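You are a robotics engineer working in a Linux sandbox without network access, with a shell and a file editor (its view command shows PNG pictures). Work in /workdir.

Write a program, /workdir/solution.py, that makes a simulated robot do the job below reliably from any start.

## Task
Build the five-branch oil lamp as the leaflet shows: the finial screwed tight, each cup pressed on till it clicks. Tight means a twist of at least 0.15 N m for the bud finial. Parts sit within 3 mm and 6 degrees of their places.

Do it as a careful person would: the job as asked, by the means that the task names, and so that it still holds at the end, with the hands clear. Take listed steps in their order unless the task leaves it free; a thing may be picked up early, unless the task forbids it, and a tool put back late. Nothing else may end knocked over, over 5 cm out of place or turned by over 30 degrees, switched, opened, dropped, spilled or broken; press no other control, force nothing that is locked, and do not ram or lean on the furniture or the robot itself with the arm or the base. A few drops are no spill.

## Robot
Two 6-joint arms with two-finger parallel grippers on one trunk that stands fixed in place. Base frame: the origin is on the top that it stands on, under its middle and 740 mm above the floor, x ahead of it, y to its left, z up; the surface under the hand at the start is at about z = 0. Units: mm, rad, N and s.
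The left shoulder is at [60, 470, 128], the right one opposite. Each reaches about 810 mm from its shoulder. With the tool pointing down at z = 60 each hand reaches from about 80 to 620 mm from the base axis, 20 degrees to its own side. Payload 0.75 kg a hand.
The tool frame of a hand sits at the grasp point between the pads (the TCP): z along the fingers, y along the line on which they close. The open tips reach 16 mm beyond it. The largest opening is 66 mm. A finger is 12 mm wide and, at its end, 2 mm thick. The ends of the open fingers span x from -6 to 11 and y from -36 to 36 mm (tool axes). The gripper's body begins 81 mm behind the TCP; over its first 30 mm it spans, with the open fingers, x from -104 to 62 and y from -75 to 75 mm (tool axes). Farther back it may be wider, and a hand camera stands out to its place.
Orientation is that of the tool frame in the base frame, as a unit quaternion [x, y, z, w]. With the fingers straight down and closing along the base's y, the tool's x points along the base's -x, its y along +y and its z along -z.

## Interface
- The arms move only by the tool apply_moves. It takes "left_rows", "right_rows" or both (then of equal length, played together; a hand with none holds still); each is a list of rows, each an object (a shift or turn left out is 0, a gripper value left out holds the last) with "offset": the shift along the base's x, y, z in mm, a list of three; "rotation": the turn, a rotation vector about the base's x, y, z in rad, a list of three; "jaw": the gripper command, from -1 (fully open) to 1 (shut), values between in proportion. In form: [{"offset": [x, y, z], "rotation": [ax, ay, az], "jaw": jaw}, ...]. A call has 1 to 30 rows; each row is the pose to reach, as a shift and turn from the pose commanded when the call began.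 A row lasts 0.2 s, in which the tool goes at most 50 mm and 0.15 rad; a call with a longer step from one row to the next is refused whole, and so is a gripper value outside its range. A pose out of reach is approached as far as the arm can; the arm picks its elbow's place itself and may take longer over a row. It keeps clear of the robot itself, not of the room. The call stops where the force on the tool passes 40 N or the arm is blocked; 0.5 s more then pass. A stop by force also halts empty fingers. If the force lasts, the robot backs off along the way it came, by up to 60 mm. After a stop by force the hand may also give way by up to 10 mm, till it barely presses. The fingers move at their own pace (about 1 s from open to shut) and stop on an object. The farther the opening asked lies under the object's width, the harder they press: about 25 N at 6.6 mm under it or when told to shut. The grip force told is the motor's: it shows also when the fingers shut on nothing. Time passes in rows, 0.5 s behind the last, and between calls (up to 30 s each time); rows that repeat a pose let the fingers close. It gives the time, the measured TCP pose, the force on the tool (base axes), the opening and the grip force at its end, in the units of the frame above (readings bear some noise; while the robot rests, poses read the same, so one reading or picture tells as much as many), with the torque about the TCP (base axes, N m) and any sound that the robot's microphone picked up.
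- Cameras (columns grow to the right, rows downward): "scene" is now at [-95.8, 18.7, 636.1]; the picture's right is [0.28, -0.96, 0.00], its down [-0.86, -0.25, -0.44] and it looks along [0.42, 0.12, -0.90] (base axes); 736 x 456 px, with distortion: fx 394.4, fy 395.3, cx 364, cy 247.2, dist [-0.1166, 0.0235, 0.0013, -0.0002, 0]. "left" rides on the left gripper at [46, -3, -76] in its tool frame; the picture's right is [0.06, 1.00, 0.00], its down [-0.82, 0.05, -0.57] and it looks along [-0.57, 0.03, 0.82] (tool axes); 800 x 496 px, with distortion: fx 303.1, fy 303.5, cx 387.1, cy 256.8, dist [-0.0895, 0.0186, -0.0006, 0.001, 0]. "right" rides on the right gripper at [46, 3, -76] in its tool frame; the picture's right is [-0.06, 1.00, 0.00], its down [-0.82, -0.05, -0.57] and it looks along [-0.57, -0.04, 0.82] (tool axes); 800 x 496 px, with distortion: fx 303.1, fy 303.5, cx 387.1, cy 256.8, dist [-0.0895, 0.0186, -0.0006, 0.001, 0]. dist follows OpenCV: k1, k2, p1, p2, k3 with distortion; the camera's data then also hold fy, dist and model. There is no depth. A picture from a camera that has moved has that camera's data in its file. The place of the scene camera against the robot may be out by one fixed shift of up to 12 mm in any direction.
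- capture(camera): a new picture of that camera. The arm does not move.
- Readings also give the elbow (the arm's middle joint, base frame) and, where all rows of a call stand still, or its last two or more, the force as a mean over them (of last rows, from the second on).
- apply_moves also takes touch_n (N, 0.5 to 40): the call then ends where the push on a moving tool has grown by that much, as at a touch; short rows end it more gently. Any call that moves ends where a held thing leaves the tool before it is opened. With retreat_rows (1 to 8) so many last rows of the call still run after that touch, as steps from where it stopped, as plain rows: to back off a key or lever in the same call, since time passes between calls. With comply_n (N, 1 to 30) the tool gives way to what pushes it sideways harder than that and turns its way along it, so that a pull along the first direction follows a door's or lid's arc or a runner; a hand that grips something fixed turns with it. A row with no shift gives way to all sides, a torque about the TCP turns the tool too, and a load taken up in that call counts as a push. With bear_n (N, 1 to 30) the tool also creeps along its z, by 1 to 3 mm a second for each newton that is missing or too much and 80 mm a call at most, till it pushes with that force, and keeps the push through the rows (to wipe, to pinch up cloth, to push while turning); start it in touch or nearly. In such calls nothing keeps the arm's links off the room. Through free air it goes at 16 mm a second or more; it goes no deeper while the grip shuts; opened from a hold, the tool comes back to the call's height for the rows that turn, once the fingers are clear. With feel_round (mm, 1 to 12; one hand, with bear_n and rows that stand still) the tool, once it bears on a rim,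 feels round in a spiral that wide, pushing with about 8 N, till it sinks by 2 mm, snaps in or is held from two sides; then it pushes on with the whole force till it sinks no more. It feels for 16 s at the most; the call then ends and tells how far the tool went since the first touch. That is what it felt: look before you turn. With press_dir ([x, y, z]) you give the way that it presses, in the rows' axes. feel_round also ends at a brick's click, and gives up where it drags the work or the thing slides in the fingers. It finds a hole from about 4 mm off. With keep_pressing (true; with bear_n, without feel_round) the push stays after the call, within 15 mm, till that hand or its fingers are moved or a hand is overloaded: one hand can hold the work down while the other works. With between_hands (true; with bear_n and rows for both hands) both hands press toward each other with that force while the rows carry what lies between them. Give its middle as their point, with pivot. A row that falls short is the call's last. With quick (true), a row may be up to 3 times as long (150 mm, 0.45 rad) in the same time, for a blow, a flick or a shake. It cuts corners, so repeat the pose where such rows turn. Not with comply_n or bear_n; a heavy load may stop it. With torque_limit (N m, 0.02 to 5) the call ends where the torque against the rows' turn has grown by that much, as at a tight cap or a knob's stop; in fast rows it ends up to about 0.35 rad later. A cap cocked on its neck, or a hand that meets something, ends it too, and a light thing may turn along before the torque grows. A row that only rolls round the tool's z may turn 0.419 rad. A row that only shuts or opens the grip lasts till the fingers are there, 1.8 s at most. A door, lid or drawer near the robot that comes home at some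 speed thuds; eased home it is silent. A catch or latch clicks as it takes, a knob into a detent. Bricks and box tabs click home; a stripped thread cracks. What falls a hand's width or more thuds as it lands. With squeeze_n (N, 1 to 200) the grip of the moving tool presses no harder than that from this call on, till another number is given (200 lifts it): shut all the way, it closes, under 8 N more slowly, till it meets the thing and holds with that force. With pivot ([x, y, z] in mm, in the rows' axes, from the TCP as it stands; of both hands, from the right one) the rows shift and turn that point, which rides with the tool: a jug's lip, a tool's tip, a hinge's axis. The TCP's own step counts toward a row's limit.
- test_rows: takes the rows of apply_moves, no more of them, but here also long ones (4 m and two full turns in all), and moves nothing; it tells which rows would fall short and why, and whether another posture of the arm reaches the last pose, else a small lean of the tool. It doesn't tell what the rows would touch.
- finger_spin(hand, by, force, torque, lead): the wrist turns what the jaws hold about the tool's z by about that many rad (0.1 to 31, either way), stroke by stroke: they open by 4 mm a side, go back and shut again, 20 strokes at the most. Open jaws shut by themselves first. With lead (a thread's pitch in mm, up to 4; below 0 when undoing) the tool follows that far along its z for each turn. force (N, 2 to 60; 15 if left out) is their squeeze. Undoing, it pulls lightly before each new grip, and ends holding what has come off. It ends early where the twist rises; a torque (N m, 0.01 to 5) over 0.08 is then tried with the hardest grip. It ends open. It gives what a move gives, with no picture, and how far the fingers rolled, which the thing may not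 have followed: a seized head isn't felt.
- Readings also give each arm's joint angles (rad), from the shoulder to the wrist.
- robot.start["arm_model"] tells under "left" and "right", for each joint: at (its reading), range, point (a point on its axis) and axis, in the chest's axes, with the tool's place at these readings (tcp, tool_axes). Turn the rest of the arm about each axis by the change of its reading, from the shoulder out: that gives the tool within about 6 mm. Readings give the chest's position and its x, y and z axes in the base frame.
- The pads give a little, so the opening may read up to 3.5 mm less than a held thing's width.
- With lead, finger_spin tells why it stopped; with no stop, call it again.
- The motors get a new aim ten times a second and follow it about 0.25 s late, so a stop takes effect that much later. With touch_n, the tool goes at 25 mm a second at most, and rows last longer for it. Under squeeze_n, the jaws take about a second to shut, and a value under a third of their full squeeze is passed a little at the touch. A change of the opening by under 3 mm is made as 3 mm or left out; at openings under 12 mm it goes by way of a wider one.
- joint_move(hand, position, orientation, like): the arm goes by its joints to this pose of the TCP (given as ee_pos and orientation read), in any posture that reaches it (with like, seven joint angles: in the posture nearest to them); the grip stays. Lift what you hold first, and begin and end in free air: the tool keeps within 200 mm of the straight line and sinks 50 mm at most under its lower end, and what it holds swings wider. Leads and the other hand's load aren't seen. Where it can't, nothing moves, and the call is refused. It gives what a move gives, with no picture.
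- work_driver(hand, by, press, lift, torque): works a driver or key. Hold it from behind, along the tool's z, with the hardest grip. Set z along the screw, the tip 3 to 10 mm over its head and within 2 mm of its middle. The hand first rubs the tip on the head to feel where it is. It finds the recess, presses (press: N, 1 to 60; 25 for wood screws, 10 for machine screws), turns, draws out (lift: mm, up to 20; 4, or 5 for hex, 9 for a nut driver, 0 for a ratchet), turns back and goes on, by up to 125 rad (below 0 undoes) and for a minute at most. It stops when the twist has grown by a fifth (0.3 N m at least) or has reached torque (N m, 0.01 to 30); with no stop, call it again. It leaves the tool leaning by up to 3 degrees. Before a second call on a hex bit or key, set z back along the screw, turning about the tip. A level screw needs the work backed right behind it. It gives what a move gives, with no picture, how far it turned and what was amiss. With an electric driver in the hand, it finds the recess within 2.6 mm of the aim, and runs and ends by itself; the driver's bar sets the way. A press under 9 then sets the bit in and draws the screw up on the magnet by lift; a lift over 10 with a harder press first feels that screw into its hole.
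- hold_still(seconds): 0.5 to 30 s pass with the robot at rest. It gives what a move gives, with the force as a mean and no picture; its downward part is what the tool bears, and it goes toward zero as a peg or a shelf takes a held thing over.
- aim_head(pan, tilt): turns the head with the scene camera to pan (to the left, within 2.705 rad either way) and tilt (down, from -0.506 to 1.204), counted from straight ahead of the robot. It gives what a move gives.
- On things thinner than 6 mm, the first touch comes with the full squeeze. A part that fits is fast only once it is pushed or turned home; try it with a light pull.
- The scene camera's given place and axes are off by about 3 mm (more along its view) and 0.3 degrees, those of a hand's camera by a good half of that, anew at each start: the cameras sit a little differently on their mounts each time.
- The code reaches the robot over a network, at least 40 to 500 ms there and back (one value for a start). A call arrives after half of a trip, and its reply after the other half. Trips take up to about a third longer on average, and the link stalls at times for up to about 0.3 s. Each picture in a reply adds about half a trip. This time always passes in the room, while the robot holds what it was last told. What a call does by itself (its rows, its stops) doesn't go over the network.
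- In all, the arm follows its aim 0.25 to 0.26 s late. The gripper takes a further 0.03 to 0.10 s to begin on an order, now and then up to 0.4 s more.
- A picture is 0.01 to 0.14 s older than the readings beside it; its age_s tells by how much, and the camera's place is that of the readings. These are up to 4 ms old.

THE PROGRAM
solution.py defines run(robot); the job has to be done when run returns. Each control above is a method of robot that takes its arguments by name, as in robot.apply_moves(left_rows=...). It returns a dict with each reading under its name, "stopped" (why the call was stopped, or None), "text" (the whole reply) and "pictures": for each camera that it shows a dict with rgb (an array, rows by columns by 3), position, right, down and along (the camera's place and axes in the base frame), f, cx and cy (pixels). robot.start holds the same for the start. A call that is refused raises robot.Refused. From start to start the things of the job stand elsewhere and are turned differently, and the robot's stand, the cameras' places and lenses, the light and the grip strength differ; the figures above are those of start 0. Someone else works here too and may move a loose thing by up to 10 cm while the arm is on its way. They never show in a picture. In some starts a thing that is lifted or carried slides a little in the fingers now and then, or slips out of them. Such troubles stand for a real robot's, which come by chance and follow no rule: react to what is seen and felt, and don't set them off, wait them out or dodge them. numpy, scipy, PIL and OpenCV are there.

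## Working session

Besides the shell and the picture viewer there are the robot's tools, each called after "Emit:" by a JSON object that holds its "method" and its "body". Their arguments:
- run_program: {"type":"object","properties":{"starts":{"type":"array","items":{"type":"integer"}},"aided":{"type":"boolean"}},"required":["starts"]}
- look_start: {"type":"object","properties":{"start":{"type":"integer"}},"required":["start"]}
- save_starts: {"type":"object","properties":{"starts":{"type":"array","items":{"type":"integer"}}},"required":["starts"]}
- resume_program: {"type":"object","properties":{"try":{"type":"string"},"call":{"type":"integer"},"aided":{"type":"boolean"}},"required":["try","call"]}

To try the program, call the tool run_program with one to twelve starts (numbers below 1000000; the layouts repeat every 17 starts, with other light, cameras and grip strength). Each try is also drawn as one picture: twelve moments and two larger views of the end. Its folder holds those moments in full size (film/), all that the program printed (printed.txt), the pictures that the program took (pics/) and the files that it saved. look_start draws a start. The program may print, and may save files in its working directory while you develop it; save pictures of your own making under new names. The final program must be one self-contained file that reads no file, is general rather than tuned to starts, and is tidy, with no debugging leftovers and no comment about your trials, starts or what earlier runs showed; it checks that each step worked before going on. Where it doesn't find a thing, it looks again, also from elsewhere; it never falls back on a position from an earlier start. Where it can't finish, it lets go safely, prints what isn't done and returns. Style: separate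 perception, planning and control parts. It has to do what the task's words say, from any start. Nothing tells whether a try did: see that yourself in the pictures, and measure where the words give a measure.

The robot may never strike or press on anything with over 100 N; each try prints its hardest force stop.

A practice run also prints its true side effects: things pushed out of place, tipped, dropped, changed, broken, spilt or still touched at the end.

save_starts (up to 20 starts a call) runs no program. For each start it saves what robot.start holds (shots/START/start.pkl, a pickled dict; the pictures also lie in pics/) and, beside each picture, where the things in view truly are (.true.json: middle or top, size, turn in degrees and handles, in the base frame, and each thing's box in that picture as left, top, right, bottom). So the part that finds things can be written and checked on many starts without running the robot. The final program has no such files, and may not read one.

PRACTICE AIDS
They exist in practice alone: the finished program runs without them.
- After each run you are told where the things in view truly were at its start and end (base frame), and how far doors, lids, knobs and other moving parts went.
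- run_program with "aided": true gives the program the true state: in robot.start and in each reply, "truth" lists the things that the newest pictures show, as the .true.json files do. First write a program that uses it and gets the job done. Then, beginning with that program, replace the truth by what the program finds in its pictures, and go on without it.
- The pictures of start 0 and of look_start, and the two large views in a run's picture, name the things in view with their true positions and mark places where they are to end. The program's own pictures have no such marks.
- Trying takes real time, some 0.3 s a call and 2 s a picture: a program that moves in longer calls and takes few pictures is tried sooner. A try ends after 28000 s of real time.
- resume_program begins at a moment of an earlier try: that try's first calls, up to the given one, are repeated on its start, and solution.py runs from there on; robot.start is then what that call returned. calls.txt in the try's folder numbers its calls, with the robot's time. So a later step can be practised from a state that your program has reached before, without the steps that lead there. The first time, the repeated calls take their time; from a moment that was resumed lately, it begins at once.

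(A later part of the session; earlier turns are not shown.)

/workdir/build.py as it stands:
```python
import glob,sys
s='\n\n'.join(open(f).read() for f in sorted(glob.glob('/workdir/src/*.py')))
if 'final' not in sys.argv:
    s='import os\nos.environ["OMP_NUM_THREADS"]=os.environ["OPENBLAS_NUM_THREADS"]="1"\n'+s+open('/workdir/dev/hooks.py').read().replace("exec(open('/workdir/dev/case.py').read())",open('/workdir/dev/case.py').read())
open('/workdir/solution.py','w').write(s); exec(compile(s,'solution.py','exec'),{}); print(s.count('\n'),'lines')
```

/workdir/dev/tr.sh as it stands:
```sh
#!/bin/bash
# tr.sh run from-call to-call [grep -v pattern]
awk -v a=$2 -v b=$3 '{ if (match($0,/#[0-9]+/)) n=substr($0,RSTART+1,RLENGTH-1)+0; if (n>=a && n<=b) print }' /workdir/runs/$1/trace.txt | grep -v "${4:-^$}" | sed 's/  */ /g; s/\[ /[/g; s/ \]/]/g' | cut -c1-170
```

```bash
cd /workdir && dev/tr.sh 031_start10 718 749 | sed 's/ ex .*//'; echo; dev/tr.sh 031_start10 767 788| sed 's/ ex .*//'
```

```text
 press #718 t1800
 enter #718 t1800
 .glide #719 miss [0.49 -0.16 0.26 -0.13 0.15 0.26] F [6.2 -8.6 2.8] p-2.4
 locate_held v720 True [0.88] 0.88 [0.05 -0.01 -0.09 0.02 0.09 -0.]
 sink #720 t1805
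 .nudge #721 [0.47 -0.1 -3.] at [-0.23 -0.13 4.44] F [6.3 -8.1 2.5] p-2.7
 .nudge #722 [0.16 0.09 -2.22] at [-0.5 0.33 2.95] F [4.9 -8.3 2.3] p-2.9
 .nudge #723 [0.35 -0.23 -1.48] at [0.1 -0.76 2.26] F [4.2 -7.2 2.3] p-2.9
 .nudge #724 [-0.07 0.53 -1.2] at [-0.12 0.03 0.46] F [4.1 -7.7 2.] p-3.2
 .nudge #725 [0.09 -0.02 -1.2] at [-0.09 -0.02 -0.42] F [4.1 -7. 3.] p-2.2
 .nudge #726 [0.06 0.02 -1.2] at [0.6 0.18 -0.83] F [4.5 -7.9 4.] p-1.2
 .nudge #727 [-0.42 -0.12 -1.2] at [0.46 0.34 -1.34] F [3.3 -7. 5.] p-0.2
 .nudge #728 [-0.32 -0.24 -1.2] at [0.52 0.21 -1.62] F [3.3 -5.5 4.] p-1.2
 .nudge #729 [-0. -0. -1.2] at [0.2 0.11 -4.02] F [5.3 -8.2 2.6] p-2.6
 -> True
 .push #730 [-0. -0. -2.5] at [0.6 -0.57 -4.91] F [4.3 -6.3 4.9] p-0.3
 .push #731 [-0. -0. -2.5] at [0.29 -0.16 -5.48] F [3.7 -5.6 7.1] p1.9
 .push #732 [-0. -0. -2.5] at [-0.16 -0.19 -6.25] F [2.7 -4.3 9.2] p4.0
 .push #733 [-0. -0. -2.5] at [-0.49 -0.12 -7.16] F [0.2 -2.6 12.6] p7.4
 .push #734 [-0. -0. -2.5] at [-0.38 -0.91 -7.75] F [-1.1 -0.3 13.9] p8.7
 .push #735 [-0. -0. -2.5] at [-0.76 -1.07 -8.82] F [-1.7 0. 15.] p9.8
 .push #736 [-0. -0. -2.5] at [-0.26 -1.65 -10.22] F [-0.8 0.4 14.5] p9.3
 .push #737 [-0. -0. -2.5] at [-0.25 -1.41 -12.2] F [-1.4 0.4 15.1] p9.9
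 .push #738 [-0. -0. -2.5] at [-0.23 -1.75 -13.98] F [-0.9 -1.8 15.6] p10.4
 .push #739 [-0. -0. -2.5] at [0.06 -1.74 -15.07] F [-0.5 -0.4 15.1] p9.9
 .push #740 [-0. -0. -2.5] at [0.07 -1.9 -16.85] F [-1. 0. 13.2] p8.0
 .push #741 [-0. -0. -2.5] at [0.18 -1.65 -20.83] F [0.8 -1. 14.7] p9.5
 .push #742 [-0. -0. -2.5] at [1.2 -2.18 -21.17] F [0.2 -0.4 15.8] p10.6
 .push #743 [-0. -0. -2.5] at [1.41 -2.83 -22.75] F [-0.4 0.8 17.1] p11.9
 !! heard: snap #744
 .push #744 [-0. -0. -2.5] at [1.2 -3.32 -27.8] F [0.3 -0.9 13.1] p7.9
 .glide #745 miss [0.45 0.25 2.64 -0.03 0.49 0.08] F [-3.1 7.6 -5.2] p-10.4
 !! heard: thud #746
 .grip #746 63.90 F [-4.4 5.3 -3.5] p-9.5
 inspect #746 t1869
 .glide #747 miss [0.62 -0.07 0.11 0.02 0.37 0.27] F [-0.1 -0.2 -6.1] p-12.1
 locate_lamp v748 True [0.64] 0.28 [0.35 -0.14 -0.08 0. 0. 0.] [0.04 -0.57 0.17 0.23 -0.53 0.18]
step #748 t1873
 take_stock #748 t1873
 .swing #749 miss [-0.97 1.81 2.13] F [1.3 -0.4 -6.6] p-12.6

 press #767 t1922
 enter #767 t1922
 .glide #768 miss [0.28 -2.32 0.97 -0.58 -0.4 -0.08] F [1.1 -0.7 4.3] p-0.9
 locate_held v769 True [0.9] 0.90 [-0.02 -0.01 0.03 0.02 -0.03 -0.01]
 sink #769 t1927
 .nudge #770 [0.16 -2.02 -3.] at [-0.02 1.5 1.91] F [0.9 -1.5 4.1] p-1.1
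 .nudge #771 [0.01 -1.05 -0.3] at [-0.02 0.99 1.71] F [0.9 0.7 3.4] p-1.8
 .nudge #772 [0.01 -0.69 -1.2] at [-0.17 0.25 0.63] F [0.4 -1. 4.1] p-1.1
 .nudge #773 [0.12 -0.18 -1.2] at [0.06 -0.32 -0.45] F [-0.2 -1.2 5.7] p0.5
 .nudge #774 [-0.04 0.22 -1.2] at [0.17 -0.4 -1.25] F [2.6 -0.8 4.3] p-0.9
 .nudge #775 [-0.12 0.28 -1.2] at [0.45 -0.51 -1.95] F [0.4 -0.2 4.2] p-1.0
 .nudge #776 [-0. 0. -1.2] at [-0.27 -0.33 -3.45] F [1.8 -0.2 3.6] p-1.6
 -> True
 .push #777 [-0. -0. -2.5] at [0.37 -0.35 -4.93] F [0.6 0.8 6.4] p1.2
 .push #778 [-0. -0. -2.5] at [0.95 -0.04 -5.9] F [2.4 0.1 8.6] p3.4
 .push #779 [-0. -0. -2.5] at [1.27 0.52 -7.29] F [3.5 0.1 12.6] p7.4
 .push #780 [-0. -0. -2.5] at [2.22 0.65 -8.44] F [3.4 2.7 13.7] p8.5
 .push #781 [-0. -0. -2.5] at [3.05 0.6 -8.84] F [2. 2.7 14.5] p9.3
 .push #782 [-0. -0. -2.5] at [3.8 0.27 -9.72] F [1.4 2.5 17.1] p11.9
 !! heard: snap #783
 .push #783 [-0. -0. -2.5] at [4.62 0.05 -10.47] F [1.8 5.9 17.5] p12.3
 .glide #784 miss [-0.86 -1.05 2.37 0.09 -0.01 -0.51] F [-5.4 2.7 -4.1] p-9.3
 .grip #785 64.30 F [-3.7 2.1 -1.8] p-7.8
 inspect #785 t1958
 .glide #786 miss [0.72 -1.98 4.74 -0.29 -0.44 -0.17] F [-0.2 -0.4 -6.6] p-12.6
 locate_lamp v787 True [0.63] 0.81 [0.03 -0.02 0.04 0. 0. 0.] [0.8 0. 0.39 0.62 1.52 -0.27]
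step #787 t1962
 take_stock #787 t1962
 .swing #788 miss [-0.69 -1.12 2.27] F [0.5 -1.4 -5.9] p-11.9
```

```bash
cd /workdir && dev/tr.sh 031_start10 447 472 | sed 's/ ex .*//'; echo; dev/tr.sh 031_start10 491 513| sed 's/ ex .*//'
```

```text
 plug #447 t1224
 .glide #448 miss [-0.27 0.09 -2.41 0.15 -0.28 -0.15] F [0.5 -2.2 3.1] p-2.0
 locate_held v449 True [0.91] 0.91 [-0.06 0.08 0.07 -0.08 -0.06 0.1]
 sink #449 t1230
 .nudge #450 [0.48 0.2 -3.] at [0.11 0.61 7.23] F [0.8 -1.8 4.3] p-0.8
 .nudge #451 [-0.08 -0.43 -3.] at [0.58 0.3 3.99] F [0.4 -3.7 3.7] p-1.4
 .nudge #452 [-0.41 -0.21 -1.99] at [0.08 0.76 0.19] F [1.1 -4. 3.2] p-1.9
 .nudge #453 [-0.05 -0.53 -1.2] at [0.36 0.73 0.17] F [-2.2 4.1 2.9] p-2.2
 .nudge #454 [-0.26 -0.51 -0.3] at [0.52 0.72 0.14] F [-1.5 4. 3.6] p-1.5
 .nudge #455 [-0.37 -0.5 -0.3] at [1.35 -0.99 -1.45] F [1.8 -4.6 3.] p-2.1
 .nudge #456 [-0.95 0.69 -0.3] at [1.22 -1.37 -1.8] F [1.6 -1.2 1.8] p-3.3
 .nudge #457 [-0. 0. -1.2] at [1.12 -1.27 -1.9] F [2. -3.7 3.2] p-1.9
 .nudge #458 [-0. 0. -1.2] at [1.02 -1.27 -2.] F [0.9 -4.8 5.8] p0.7
 .nudge #459 [-0. 0. -1.2] at [0.98 -1.58 -4.74] F [1.9 -4.4 3.] p-2.1
 -> True
 rub #459 t1252
 -> True
 .glide #460 miss [-1.09 -0.02 -1.4 -0.34 0.1 0.03] F [5.2 -13.8 -0.4] p-5.5
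 sink #460 t1254
 .nudge #461 [-0. -0. -2.63] at [0.85 0.28 -6.28] F [5.1 -13.8 -0.2] p-5.3
 .nudge #462 [-0. -0. -3.] at [1.06 0.3 -8.3] F [2.7 -10.7 -0.3] p-5.4
 .nudge #463 [-0. -0. -3.] at [1.18 0.23 -10.41] F [4.1 -10.8 1.1] p-4.0
 .nudge #464 [-0. -0. -3.] at [1.43 -0.04 -12.19] F [2.7 -9.8 1.2] p-3.9
 .nudge #465 [-0. 0. -3.] at [1.27 -0.29 -13.8] F [2.3 -11.5 4.2] p-0.9
 .nudge #466 [-0. 0. -3.] at [1.32 -0.68 -13.97] F [1.7 -11.3 7.3] p2.2
 .nudge #467 [-0. 0. -3.] at [1.28 -0.66 -14.14] F [1.3 -8.6 9.1] p4.0
 .nudge #468 [-0. 0. -3.] at [1.53 -1.14 -14.3] F [1.6 -9.6 10.5] p5.4
 -> False
 .grip #469 27.50 F [-0.1 -5.2 3.6] p-2.4
 inspect #469 t1274
 .glide #470 miss [-2.57 -0.36 -1.79 0. 0.11 -0.43] F [-2.7 9.9 -5.1] p-11.1
 locate_lamp v471 True [0.87] 0.94 [0.22 0.26 -0.03 0. 0. 0.] [0.17 0.12 -0.39 1.17 -2. 2.04]
step #471 t1278
 take_stock #471 t1278
 .swing #472 miss [-1.99 -0.19 -1.32] F [-0.4 0.1 -6.3] p-12.3

 plug #491 t1335
 .glide #492 miss [1.01 -0.36 1.86 -0.12 0.04 0.19] F [0.7 -1.3 4.] p-1.1
 locate_held v493 True [0.88] 0.88 [0.01 -0.05 -0.07 0.06 -0.01 -0.]
 sink #493 t1341
 .nudge #494 [0.61 -0.32 -3.] at [-2.16 -1.53 2.98] F [-0.1 -2.9 4.3] p-0.8
 .nudge #495 [1.51 1.07 -0.3] at [-0.28 0.11 2.35] F [-0.9 0.1 0.6] p-4.5
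 .nudge #496 [0.2 -0.07 -1.2] at [0.33 0.69 1.83] F [-0.8 0. 2.9] p-2.2
 .nudge #497 [-0.23 -0.48 -1.2] at [-0.19 -0.25 -0.01] F [-0.9 -2.8 3.7] p-1.4
 .nudge #498 [0.13 0.18 -1.2] at [0.04 -0.32 -0.24] F [0.3 -1.2 4.] p-1.1
 .nudge #499 [-0.03 0.23 -1.2] at [0.28 -0.5 -0.84] F [-3.1 -1.4 7.5] p2.4
 .nudge #500 [-0.19 0.35 -1.2] at [0.21 -0.55 -0.98] F [-5.2 0.9 13.7] p8.6
 -> False
 rub #500 t1356
 .nudge #501 [-0.69 -0.12 1.] at [-0. -0.56 -1.18] F [-3. -0.4 9.7] p4.6
 .nudge #502 [-0.69 -0.12 0.64] at [-0.21 -0.56 -1.28] F [-0.2 -0.6 6.2] p1.1
 .nudge #503 [-0.69 -0.12 -0.76] at [-1.8 -0.17 -2.7] F [0.4 0.1 2.] p-3.1
 .nudge #504 [-0.69 -0.12 -1.] at [-1.81 -0.08 -2.91] F [1.6 -0.3 1.4] p-3.7
 .nudge #505 [-0.69 -0.12 -1.] at [-1.71 0.02 -3.01] F [0.5 -0.6 3.2] p-1.9
 -> True
 .glide #506 miss [0.19 -0.19 0.7 0.04 0.59 0.39] F [-3.5 7. -3.3] p-8.4
 sink #506 t1372
 .nudge #507 [-0. -0. -2.77] at [0.33 -0.28 -5.76] F [-1.8 3.2 5.3] p0.2
 .nudge #508 [-0. 0. -2.88] at [0.26 -0.22 -9.53] F [-1.6 2.6 5.8] p0.7
 .nudge #509 [-0. 0. -3.] at [0.22 -0.39 -11.47] F [-1.7 2.5 5.6] p0.5
 .nudge #510 [-0. 0. -3.] at [0.2 -0.82 -14.06] F [-3.6 3.5 13.5] p8.4
 -> False
 .grip #511 27.50 F [-0.4 0.9 3.6] p-2.4
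 inspect #511 t1384
 .glide #512 miss [-0.43 0.28 3.61 -0.13 0.25 0.1] F [0.1 -0.1 -6.6] p-12.6
 locate_lamp v513 True [0.82] 0.48 [0.24 -0.16 -0.09 0. 0. 0.] [0.26 -0.32 0.01 -0.17 -0.39 0.36]
step #513 t1387
 take_stock #513 t1387
```

```bash
cd /workdir && for r in "810 839" "859 905"; do dev/tr.sh 031_start10 $r | sed 's/ ex .*//; s/\[[^]]*\] at//; s/\.nudge/n/; s/\.push/p/' | tr -d '\n'; echo; done; grep -E "locate_(held|lamp)" runs/031_start10/trace.txt | tail -52 | sed 's/  */ /g' | cut -c1-130 | grep lamp
```

```text
 sink #810 t2004 n #811  [0.55 -0.05 3.74] F [6. 16.4 0.2] p-5.0 n #812  [-1.34 1.47 3.5] F [5.4 14.5 1.6] p-3.6 n #813  [-1.41 0.79 0.18] F [4.3 15.4 1.1] p-4.1 n #814  [-0.47 -0.15 -0.45] F [5. 15. 0.8] p-4.4 n #815  [-0.31 -0.13 -0.35] F [5.4 15.3 1.2] p-4.0 n #816  [0.1 0.32 -0.04] F [4.9 14.2 0.6] p-4.6 n #817  [0.11 0.13 -0.74] F [4.5 14.1 0.6] p-4.6 n #818  [0.01 -0.11 -1.92] F [4.2 13. 1.8] p-3.4 n #819  [0.03 -0.21 -2.73] F [4.3 13.9 0.8] p-4.4 -> True p #820  [0.2 -0.72 -4.91] F [3.6 12.6 1.1] p-4.1 p #821  [0.21 -0.52 -5.41] F [3.5 13.9 3.1] p-2.1 p #822  [-0.01 -0.48 -5.76] F [4.3 11.9 4.6] p-0.6 p #823  [-0.02 -0.28 -5.66] F [2.6 8.5 3.6] p-1.6 p #824  [-0.26 -0.11 -6.4] F [2.6 9.7 5.3] p0.1 p #825  [-0.52 0.06 -6.58] F [2.4 9.2 6.4] p1.2 p #826  [-0.73 0.3 -6.62] F [0.5 7.8 7.7] p2.5 p #827  [-0.99 0.82 -6.86] F [1.6 7.4 9.2] p4.0 p #828  [-1.42 1.05 -7.32] F [1.3 8.3 9.] p3.8 p #829  [-1.41 0.8 -7.72] F [0.8 4.7 9.] p3.8 p #830  [-1.56 1.22 -8.15] F [-0.3 5.1 11.7] p6.5 p #831  [-1.97 1.87 -8.25] F [-0.6 4.7 13.] p7.8 p #832  [-2.16 2.21 -8.69] F [-0.7 4.8 13.2] p8.0 p #833  [-2.01 2.57 -9.06] F [-1.6 4.2 12.5] p7.3 p #834  [-2.02 3.16 -9.22] F [-1.4 2.8 15.1] p9.9 !! heard: snap #835 p #835  [-2.45 3.29 -9.71] F [-1.2 3.1 16.1] p10.9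 .glide #836 miss [-0.14 -1.01 -0.78 -0.61 0.26 -0.15] F [-3.5 -10.3 -5.7] p-10.9 .grip #837 64.30 F [-4.1 -10.7 -1.7] p-7.7 inspect #837 t2058 .glide #838 miss [1.91 -3.85 3.98 0.37 -0.22 -0.13] F [0.2 3.1 -5.5] p-11.5 locate_lamp v839 True [0.62] 0.76 [0.39 -0.05 -0.02 0. 0. 0.] [-0.33 0.11 0.1 -1.2 -0.63 -0.22]step #839 t2063 take_stock #839 t2063
 sink #859 t2111 n #860  [-0.24 0.42 4.09] F [7.3 15. 1.1] p-4.1 n #861  [0.31 0.39 4.12] F [8. 14.9 2.2] p-3.0 n #862  [0.52 -0.23 1.14] F [8.7 16. 1.] p-4.2 n #863  [0.63 -0.23 0.84] F [8.3 14.4 1.6] p-3.6 n #864  [0.63 -0.23 0.84] F [7.8 14. 1.9] p-3.3 n #865  [0.2 -0.98 -0.79] F [8.2 14.8 2.1] p-3.1 n #866  [0.09 -0.88 -0.49] F [2.9 3. -2.5] p-7.7 n #867  [1. 0.28 -0.14] F [7.2 12.3 1.3] p-3.9 n #868  [0.31 0.28 -1.34] F [8.5 13.8 2.1] p-3.1 n #869  [0.2 0.28 -1.25] F [8.2 12.7 2.] p-3.2 n #870  [0.37 0.1 -1.85] F [9. 12.7 4.1] p-1.1 n #871  [0.33 -0.08 -2.16] F [9.6 13. 2.9] p-2.3 -> True p #872  [-0.09 -0.2 -3.73] F [6.7 12.6 2.4] p-2.8 p #873  [0.08 0.22 -4.73] F [8.2 13. 2.9] p-2.3 p #874  [0.24 0.28 -5.11] F [7.5 12.1 5.3] p0.1 p #875  [0.67 0.27 -5.48] F [7.1 10.2 5.3] p0.1 p #876  [0.99 0.15 -5.76] F [7.3 9.7 6.6] p1.4 p #877  [1.14 0.11 -5.93] F [6.5 9.6 5.4] p0.2 p #878  [1.32 0.32 -5.91] F [7. 8.4 7.3] p2.1 p #879  [1.68 0.38 -6.28] F [6.7 8.2 9.] p3.8 p #880  [2. 0.26 -7.16] F [6.5 7.8 9.7] p4.5 p #881  [2.23 0.44 -7.32] F [5.4 7.9 9.] p3.8 p #882  [2.79 0.91 -7.69] F [4.2 4.7 9.7] p4.5 p #883  [3.11 1.19 -8.66] F [5.4 6.3 11.6] p6.4 p #884  [3.54 1.31 -8.9] F [5.5 5.9 12.9] p7.7 p #885  [4.17 1.29 -9.47] F [5.3 5.4 14.] p8.8 p #886  [4.53 1.41 -9.87] F [4.3 4.2 14.1] p8.9 p #887  [5.13 1.95 -10.61] F [4.7 4.7 13.9] p8.7 p #888  [4.86 1.76 -13.01] F [5.5 5.8 14.7] p9.5 p #889  [4.92 1.62 -13.28] F [4.8 4.6 16.4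] p11.2 p #890  [5.26 1.79 -13.45] F [5.6 3.8 17.1] p11.9 p #891  [5.67 1.98 -13.62] F [2.1 2.6 16.5] p11.3 p #892  [6.13 2.24 -13.79] F [4.2 1.9 18.4] p13.2 p #893  [6.87 2.56 -13.87] F [3.2 1.6 17.8] p12.6 p #894  [6.36 2.8 -18.36] F [1.8 0.4 15.4] p10.2 p #895  [5.88 2.55 -21.58] F [0.9 0.2 14.7] p9.5 p #896  [6.34 2.76 -22.08] F [2.4 0.4 16.5] p11.3 p #897  [5.2 2.16 -28.31] F [1.8 1.6 12.] p6.8 p #898  [5.02 2.3 -29.38] F [1.7 0.6 14.2] p9.0 p #899  [5.31 2.92 -30.37] F [2.3 0.8 15.4] p10.2 p #900  [5.58 3.18 -31.24] F [1.6 -0.1 16.8] p11.6 !! heard: snap #901 p #901  [4.99 2.75 -39.31] F [-0.6 -3.1 12.3] p7.1 .glide #902 miss [0.9 -1.85 -1.99 -0.24 0.06 -0.01] F [-8. -12.6 -5.4] p-10.6 !! heard: thud #903 .grip #903 63.60 F [-6.4 -11.4 -2.5] p-8.5 inspect #903 t2261 .glide #904 miss [1.06 -3.34 1.62 0.24 -0.23 0.15] F [1.1 3.1 -5.1] p-11.1 locate_lamp v905 True [0.54] 0.12 [0.13 0.19 0.18 0. 0. 0.] [0.93 0.49 -0.22 0.42 -0.64 0.64]step #905 t2266 take_stock #905 t2266
 locate_lamp v403 True [0.82] 0.72 [-2.49 1.16 -1. 0. 0. 0. ] [-2.56 0.96 -0.92 0. 0. -0.7 ]
 locate_lamp v447 True [0.85 0.85 0.85] 0.85 [-0.36 0.02 1.43 0. 0. 0. ] [-0.49 -0.12 1.06 0. 0. -0.65]
 locate_lamp v471 True [0.87] 0.94 [ 0.22 0.26 -0.03 0. 0. 0. ] [ 0.17 0.12 -0.39 1.17 -2. 2.04]
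 locate_lamp v491 True [0.88 0.88 0.87] 0.86 [-0.43 -0.02 -0.21 0. 0. 0. ] [-0.12 -0.04 0.03 0. 0. -0.08]
 locate_lamp v513 True [0.82] 0.48 [ 0.24 -0.16 -0.09 0. 0. 0. ] [ 0.26 -0.32 0.01 -0.17 -0.39 0.36]
 locate_lamp v551 True [0.9 0.89 0.85] 0.88 [ 0.33 0.14 -0.32 0. 0. 0. ] [-0.07 0.04 -0.43 0. 0. -1.51]
 locate_lamp v572 True [0.82] 0.80 [ 0.03 -0.19 -0.19 0. 0. 0. ] [-0.13 0.11 -0.36 -2.33 0.27 0.08]
 locate_lamp v593 True [0.81 0.85 0.84] 0.93 [-0.25 -0.32 0.06 0. 0. 0. ] [-0.58 -0.33 -0.08 0. 0. 0.63]
 locate_lamp v630 True [0.75] 0.12 [-0.27 0.16 -0.02 0. 0. 0. ] [-0.13 0.12 -0.14 -0.1 0.28 0.11]
 locate_lamp v670 True [0.82 0.78 0.82] 0.96 [ 0.22 -0.1 -0.29 0. 0. 0. ] [ 0.45 0.54 -0.11 0. 0. 0.84]
 locate_lamp v695 True [0.7] 0.40 [0.07 0.43 0.01 0. 0. 0. ] [ 0.11 0.35 -0.19 0.11 0.31 0.94]
 locate_lamp v718 True [0.71 0.77 0.78] 0.81 [0.35 0.18 0.39 0. 0. 0. ] [ 0.17 -0.42 0.6 -1.65 -1.87 -0.16]
 locate_lamp v748 True [0.64] 0.28 [ 0.35 -0.14 -0.08 0. 0. 0. ] [ 0.04 -0.57 0.17 0.23 -0.53 0.18]
 locate_lamp v767 True [0.7 0.67 0.69] 0.86 [-0.41 0.12 0.01 0. 0. 0. ] [-0.28 0.18 0.07 -0.61 0.22 -0.71]
 locate_lamp v787 True [0.63] 0.81 [ 0.03 -0.02 0.04 0. 0. 0. ] [ 0.8 0. 0.39 0.62 1.52 -0.27]
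 locate_lamp v808 True [0.65 0.69 0.63] 0.78 [-0.28 -0.15 -0.63 0. 0. 0. ] [-0.26 0.36 -0.01 1.14 0.01 0.09]
 locate_lamp v839 True [0.62] 0.76 [ 0.39 -0.05 -0.02 0. 0. 0. ] [-0.33 0.11 0.1 -1.2 -0.63 -0.22]
 locate_lamp v857 True [0.78 0.76 0.79] 0.83 [-0.1 -0.02 0.09 0. 0. 0. ] [0.18 0.82 0.23 2.67 0.15 1.7 ]
 locate_lamp v905 True [0.54] 0.12 [0.13 0.19 0.18 0. 0. 0. ] [ 0.93 0.49 -0.22 0.42 -0.64 0.64]
```

```bash
cd /workdir && for s in 5 6; do grep -E "perform.*branch" runs/031_start$s/trace.txt | tail -1| sed 's/  */ /g'; n=$(grep "plug #" runs/031_start$s/trace.txt | tail -1 | sed 's/.*#//; s/ .*//'); dev/tr.sh 031_start$s $((n-1)) 999 | sed 's/ ex .*//; s/\.nudge/n/; s/\.push/p/; s/ F \[[^]]*\]//' ; echo; done
```

```text
 perform #437 t1265 left scroll branch at [200. 100. 13.] grip [22. 0. 14.] lean 0.50o -> seat [313. -57. 98.] q [-1.17 0.41 1.43 0.13 0.82 -0.32]
 .glide #454 miss [-0.12 0.76 2.33 -0. -0.3 -0.21] p-4.1
 locate_held v455 True [0.91] 0.91 [0.19 -0.19 0.12 0.15 0.18 0.24]
 locate_lamp v455 True [0.89 0.86 0.86] 0.85 [0.3 0.26 0.82 0. 0. 0.] [0.32 0.19 0.76 0. 0. -4.87]
 plug #455 t1312
 .glide #456 miss [-0.3 0.14 0.9 -0.02 -0.28 -0.2] p-2.8
 locate_held v457 True [0.9] 0.90 [0.03 -0.06 -0.03 0.03 0.03 0.03]
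 sink #457 t1319
 n #458 [-0.61 0.26 -3.] at [-0.41 -0.45 4.55] p0.1
 n #459 [0.28 0.31 -2.27] at [0.37 0.23 2.34] p-1.5
 n #460 [-0.26 -0.16 -1.2] at [0.34 -0.07 1.99] p-1.4
 n #461 [-0.24 0.05 -1.2] at [0.32 -0.18 0.69] p-0.7
 n #462 [-0.22 0.13 -1.2] at [1.1 -1.93 0.09] p4.5
 -> False
 rub #462 t1329
 n #463 [-0.68 0.17 0.6] at [1.01 -1.9 0.14] p-1.8
 n #464 [-0.68 0.17 -1.] at [0.87 -1.73 -0.02] p1.6
 n #465 [-0.68 0.17 -0.56] at [0.76 -1.52 -0.28] p1.9
 n #466 [-0.68 0.17 -0.44] at [0.31 -0.99 -1.04] p2.8
 n #467 [-0.68 0.17 -0.08] at [-0.04 -0.78 -1.76] p1.9
 n #468 [-0.68 0.17 -0.44] at [-0.34 -0.18 -2.23] p1.7
 n #469 [-0.68 0.17 -0.52] at [-0.55 -0.09 -2.43] p0.5
 n #470 [-0.68 0.17 -1.] at [-0.97 0.49 -3.04] p1.8
 -> True
 .glide #471 miss [0.99 -0.17 -1.47 0.25 -0.12 0.06] p-4.9
 sink #471 t1353
 n #472 [0. -0. -1.79] at [0.63 -1.52 -3.34] p-2.9
 n #473 [-0. 0. -1.67] at [1.49 -2.26 -3.13] p3.7
 n #474 [-0. 0. -1.57] at [1.46 -2.39 -3.17] p8.7
 -> False
 !! SETBACK the tenon does not go in #474

 perform #545 t1593 left scroll branch at [208. 231. 14.] grip [22. 0. 14.] lean 0.50i -> seat [218. -3. 99.] q [-1.03 0.48 1.33 -0.42 1.37 -1.43]
 .glide #563 miss [0.13 0.05 -0.12 -0.37 -0.08 -0.01] p-3.8
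 locate_held v564 True [0.87] 0.87 [-0.92 0.06 0.64 -0.2 -0.41 -0.02]
 locate_lamp v564 True [0.82 0.89 0.84] 0.84 [-0.05 -0.04 0.4 0. 0. 0.] [-0.22 -0.11 0.09 0. 0. 0.12]
 plug #564 t1638
 .glide #565 miss [-1.04 -0.28 0.31 -0.53 -0.11 -0.04] p-5.2
 locate_held v566 True [0.91] 0.91 [-0.31 -0.03 0.25 -0.02 -0.22 -0.06]
 sink #566 t1644
 n #567 [-0.63 -0.59 -3.] at [-0.36 -0.11 5.82] p-6.2
 n #568 [0.25 0.07 -2.91] at [-0.38 0.1 3.84] p-5.7
 n #569 [0.27 -0.07 -1.92] at [-0.69 -0.02 1.89] p-5.7
 n #570 [0.48 0.01 -1.2] at [-0.8 0.19 0.3] p-5.0
 n #571 [0.56 -0.14 -0.3] at [0.09 -0.38 0.71] p-6.0
 n #572 [-0.06 0.26 -1.2] at [0.25 -0.55 0.74] p-5.8
 n #573 [-0.18 0.38 -1.2] at [0.26 -0.46 0.36] p-3.8
 n #574 [-0.18 0.32 -1.2] at [0.19 -0.24 0.19] p-3.0
 n #575 [-0.14 0.17 -1.2] at [0.15 -0.38 0.42] p-3.4
 n #576 [-0.1 0.27 -1.2] at [0.15 -0.29 0.42] p-3.1
 n #577 [-0.1 0.2 -1.2] at [0.02 -0.37 0.15] p-0.6
 n #578 [-0.02 0.26 -1.2] at [-0.05 -0.39 0.3] p-2.8
 n #579 [0.04 0.27 -1.2] at [0.01 -0.29 0.21] p-0.4
 n #580 [-0.01 0.2 -1.2] at [0.02 -0.29 0.11] p0.9
 n #581 [-0.01 0.21 -1.2] at [0.63 -0.21 -1.07] p2.1
 n #582 [-0.44 0.14 -1.2] at [0.95 0.04 -1.61] p2.2
 n #583 [-0. -0. -1.2] at [0.95 0.13 -1.61] p2.0
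 n #584 [-0. -0. -1.2] at [1.45 0.16 -2.38] p3.0
 -> False
 rub #584 t1683
 n #585 [0.13 0.69 0.] at [1.89 0.54 -3.19] p1.8
 -> True
 .glide #586 miss [-0.97 0.86 -2.12 0.14 -0.06 0.04] p-6.1
 sink #586 t1689
 n #587 [-0. 0. -1.54] at [0.92 -1.02 -3.07] p-4.5
 n #588 [-0. 0. -1.54] at [0.92 -1.12 -3.07] p1.3
 n #589 [-0. 0. -1.54] at [1.61 -1.61 -3.35] p4.7
 -> False
 !! SETBACK the tenon does not go in #589
```

```bash
cd /workdir && cat > dev/case.py <<'E'
RESUME=('028_start10',51,'stack')
def resumed(job,w,name,a):
    arm=a[0].arm; r=arm.robot
    for sq in (None,40,60,150,200):
        x=r.apply_moves(left_rows=[{'jaw':1}]*5,**({'squeeze_n':sq} if sq else {})); print(sq,x['left_gripper_force'],x['left_opening'],x['text'][:x['text'].index('clock')])
E
python build.py
```

```text
2185 lines
```

Emit:
{"method": "resume_program", "body": {"try": "028_start10", "call": 51, "aided": true}}

```text
start 10: the program ran to its end; ended at 114 s after 5 calls; force stops 0; side effects: lamp bulb is still touched; picture: runs/032_start10/film.png
truly, at the start (base frame, mm): lamp foot middle [325.0, 122.0, 100.0], turned 118.0 degrees; bulb stem middle [130.0, 236.0, 22.0], turned -41.0 degrees; five-hole hub middle [486.0, 223.0, 16.0], turned -87.0 degrees; banded stem middle [187.0, 245.0, 26.0], turned -98.0 degrees; top bowl middle [487.0, -32.0, 11.0], turned -141.0 degrees; scroll branch middle [162.0, 585.0, 14.0], turned 176.0 degrees; scroll branch middle [346.0, 279.0, 14.0], turned 157.0 degrees; scroll branch middle [505.0, 561.0, 14.0], turned -67.0 degrees; scroll branch middle [180.0, 378.0, 14.0], turned -132.0 degrees; scroll branch middle [484.0, 327.0, 14.0], turned -90.0 degrees; bud finial middle [333.0, -48.0, 26.0], turned -109.0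 degrees; wick cup middle [193.0, -1.0, 13.0], turned -121.0 degrees; wick cup middle [370.0, -139.0, 13.0], turned 14.0 degrees; wick cup middle [143.0, -97.0, 13.0], turned 156.0 degrees; wick cup middle [487.0, 85.0, 13.0], turned 116.0 degrees; wick cup middle [443.0, -131.0, 13.0], turned 25.0 degrees
truly, at the end (base frame, mm): lamp foot middle [325.0, 122.0, 100.0], turned 118.0 degrees; bulb stem middle [325.0, 122.0, 240.0], turned -145.0 degrees; five-hole hub middle [486.0, 223.0, 16.0], turned -87.0 degrees; banded stem middle [187.0, 245.0, 26.0], turned -98.0 degrees; top bowl middle [487.0, -32.0, 11.0], turned -141.0 degrees; scroll branch middle [162.0, 585.0, 14.0], turned 176.0 degrees; scroll branch middle [346.0, 279.0, 14.0], turned 157.0 degrees; scroll branch middle [505.0, 561.0, 14.0], turned -67.0 degrees; scroll branch middle [180.0, 378.0, 14.0], turned -132.0 degrees; scroll branch middle [484.0, 327.0, 14.0], turned -90.0 degrees; bud finial middle [333.0, -48.0, 26.0], turned -109.0 degrees; wick cup middle [193.0, -1.0, 13.0], turned -121.0 degrees; wick cup middle [370.0, -139.0, 13.0], turned 14.0 degrees; wick cup middle [143.0, -97.0, 13.0], turned 156.0 degrees; wick cup middle [487.0, 85.0, 13.0], turned 116.0 degrees; wick cup middle [443.0, -131.0, 13.0], turned 25.0 degrees
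None 22.6 35.0 
40 22.5 35.0 
60 21.7 35.0 
150 21.8 35.0 
200 21.7 35.0 
calls 56 real 9 cpu 1 lamp 1
```

```bash
cd /workdir && for s in 10 5 6; do n=$(grep "screw #" runs/031_start$s/trace.txt | tail -1 | sed 's/.*#//; s/ .*//'); dev/tr.sh 031_start$s $n $((n+220)) | sed '/inspect/,$d' | awk '/\.roll/{printf "%s ",$5; last=$0; next} /tighten/{printf "\n"; next} /\.grip/{printf "| %s g%s ",last?substr(last,index(last,"q5"),32):"",$3; last=""; next} /trim/{printf "trim %s %s %s %s ",$4,$5,$6,$(NF-4)} /\.nudge/{printf "."}'; echo; done
```

```text
..............
0.00 0.08 0.01 0.07 0.06 0.04 0.03 0.05 0.00 0.02 0.00 0.00 | q5 2.40 [327.85 124.6 223.91] F  g38.10 -0.05 ...trim [0.03 -0.11 -0.08 p-6.7 | q5 -2.29 [329.07 128.47 222.71]  g25.20 
0.05 0.03 0.05 0.04 0.05 0.00 0.03 0.03 0.01 0.06 0.03 0.08 | q5 2.40 [329.65 124.06 224.72] F g38.10 0.00 ..trim [-0.37 -0.52 0.04 p-5.3 | q5 -2.29 [328.4 121.29 224.68] F g25.20 
0.00 0.04 0.08 0.05 0.05 0.04 0.01 0.05 0.00 0.02 0.06 0.05 | q5 2.40 [327.26 124.68 223.24] F g38.10 -0.07 ..trim [-0.46 -0.42 -0.45 p-4.1 | q5 -2.29 [327.84 125.34 223.01]  g25.20 
0.05 0.03 0.05 0.02 0.06 0.09 0.11 0.03 0.05 0.07 -0.01 0.03 0.05 | q5 2.40 [328.25 124.58 223.36] F g38.10 -0.03 .trim [-0.25 0.49 1.13 p0.3 | q5 -2.29 [329.11 122.91 222.46]  g25.20 
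0.04 0.06 0.06 0.05 0.05 0.09 0.05 0.00 -0.01 0.03 0.02 0.07 | q5 2.40 [328.84 124.37 220.84] F g38.10 0.00 trim [-0.55 0.29 -0.35 p-5.0 | q5 -2.29 [328.72 123.82 222.03]  g25.20 
0.05 0.08 0.05 0.02 0.05 0.01 0.03 0.02 0.03 0.05 0.02 0.03 | q5 2.40 [328.64 124.38 221.74] F g38.10 -0.04 trim [0.25 0.28 -0.14 p-1.7 | q5 -2.30 [327.92 123.83 221.12]  g25.20 
0.04 0.06 0.06 0.06 0.06 0.05 0.07 0.08 0.03 0.05 0.00 0.06 | q5 2.40 [328.05 124.58 221.03] F g38.10 -0.02 trim [-0.36 -0.52 -1.15 p-2.2 | q5 -2.29 [328.53 124.63 221.43]  g25.20 
0.06 0.04 0.05 0.06 0.01 0.02 0.08 0.02 0.06 0.02 -0.01 0.03 | q5 2.40 [327.45 124.48 221.02] F g38.10 -0.03 trim [-0.55 0.18 -1.43 p-3.8 | q5 -2.29 [328.72 123.93 221.02]  g25.20 
0.06 0.04 0.13 0.11 0.19 0.15 0.19 0.22 0.25 0.26 0.25 0.27 0.30 0.19 0.30 0.27 0.23 0.30 0.24 0.25 0.34 | q5 1.03 [325.56 124.49 223.28] F g66.00 
..............
0.07 0.01 0.04 0.06 0.05 0.04 0.07 0.00 0.03 0.01 0.03 0.07 | q5 2.40 [326.47 -74.72 223.46] F g37.90 -0.04 ..trim [0.26 -0.34 -0.04 p-4.2 | q5 -2.30 [325.26 -73.2 223.96] F g25.10 
0.06 0.06 0.05 0.07 0.07 0.07 0.05 0.03 0.04 0.05 0.03 0.04 | q5 2.40 [326.88 -75.23 223.02] F g37.90 -0.05 ..trim [0.05 0.27 0.32 p-8.7 | q5 -2.30 [326.08 -75.54 222.19]  g25.10 
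0.06 0.03 0.01 0.05 0.07 0.05 0.05 0.07 0.05 0.03 0.02 0.01 | q5 2.40 [326.78 -75.04 222.] F [ g37.90 -0.05 ...trim [0.56 0.38 1.05 p-12.2 | q5 -2.30 [326.27 -72.93 221.86]  g25.10 
0.08 0.05 0.07 0.04 0.06 0.05 0.04 0.07 0.05 0.06 0.06 0.07 | q5 2.39 [327.8 -78.98 222.4] F [ g37.90 -0.03 ..trim [-0.04 -0.34 -0.69 p-0.0 | q5 -2.30 [327.38 -75.53 223.6] F g25.10 
0.01 0.04 0.05 0.02 0.06 0.04 -0.02 0.03 0.06 0.06 0.04 0.05 | q5 2.40 [327.39 -77.98 221.44] F g37.90 0.02 ...trim [0.16 -0.61 1.42 p-7.0 | q5 -2.30 [324.65 -73.8 222.2] F  g25.10 
0.02 0.02 0.05 0.06 0.06 0.03 0.07 0.07 0.06 0.03 0.09 0.10 | q5 2.40 [327.91 -78.12 219.04] F g37.90 -0.01 ..trim [-0.14 -0.32 -1.01 p-1.7 | q5 -2.29 [327.39 -75.37 221.12]  g25.10 
0.04 0.00 0.05 0.08 0.03 0.04 0.04 0.06 0.07 0.08 0.07 0.04 | q5 2.39 [327.8 -77.6 220.] F [3. g37.90 -0.05 ......trim [-0.56 0.04 1.92 p-7.5 | q5 -2.30 [324.35 -73.79 222.61]  g25.10 
0.04 0.03 0.06 0.05 0.04 0.05 0.02 0.09 0.05 0.06 0.02 0.10 | q5 2.40 [328. -77.14 217.01] F [ g37.90 0.01 ...trim [0.46 0.49 -1.44 p-14.1 | q5 -2.29 [327.29 -74.41 217.38]  g25.10 
0.18 0.23 0.30 0.31 | q5 -1.57 [324.15 -74.13 219.93]  g65.90 
........................
0.06 0.11 0.07 0.07 0.01 0.03 0.01 0.07 0.04 0.04 0.07 0.06 0.06 | q5 2.40 [198.96 -15.37 224.2] F  g38.10 -0.02 ......trim [-0.75 -0.65 -1.12 p-2.3 | q5 -2.30 [197.87 -15.35 226.66]  g24.90 
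0.05 0.05 0.02 0.07 0.02 0.05 0.04 0.03 0.12 0.08 0.07 0.05 0.08 | q5 2.40 [198.54 -13.97 225.11] F g38.10 -0.07 ...trim [-0.18 -0.45 -0.04 p-2.6 | q5 -2.30 [200.75 -14.17 223.38]  g24.90 
0.03 0.01 0.02 0.02 0.05 0.03 0.09 0.06 0.04 0.05 0.11 0.06 0.05 | q5 2.39 [198.86 -15.18 223.4] F  g38.10 0.04 ......trim [-0.58 0.17 1.23 p-0.1 | q5 -2.30 [198.57 -15.27 222.64]  g24.90 
0.05 0.04 0.03 0.01 0.06 0.02 0.03 0.06 0.07 0.04 0.06 0.05 | q5 2.40 [198.98 -15.48 221.23] F g38.10 -0.03 ..trim [0.2 0.17 1.14 p-7.2 | q5 -2.29 [198.7 -15.79 219.43] F g24.90 
0.04 0.04 0.05 0.03 0.06 0.04 0.03 0.02 0.03 0.08 -0.01 0.09 | q5 2.40 [199.16 -15.19 221.4] F  g38.10 -0.05 .trim [-0.38 -0.53 1.13 p0.3 | q5 -2.29 [200.45 -13.76 223.03]  g24.90 
0.10 0.02 0.03 0.06 0.00 0.02 0.01 0.04 0.02 0.09 0.03 0.04 0.06 | q5 2.40 [198.76 -14.6 219.97] F  g38.10 -0.04 trim [-0.19 -0.03 0.9 p-7.7 | q5 -2.29 [199.87 -14.78 219.77]  g24.90 
0.06 0.04 0.04 0.05 0.05 0.03 0.05 0.03 0.08 0.07 0.04 0.07 | q5 2.41 [198.96 -14.7 219.77] F  g38.10 -0.07 trim [-0.39 0.27 0.6 p-10.4 | q5 -2.29 [200.07 -15.08 219.37]  g24.90 
0.07 0.06 0.05 -0.03 0.03 0.04 0.03 0.03 0.05 0.08 0.11 0.11 0.19 | q5 2.33 [198.67 -14.9 219.79] F  g38.10 -0.02 trim [0.61 -0.13 -1.18 p-10.2 | q5 -2.36 [199.07 -14.68 220.46]  g24.90 
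0.24 0.34 | q5 -1.88 [199.59 -15.47 220.6] F g65.50 
```

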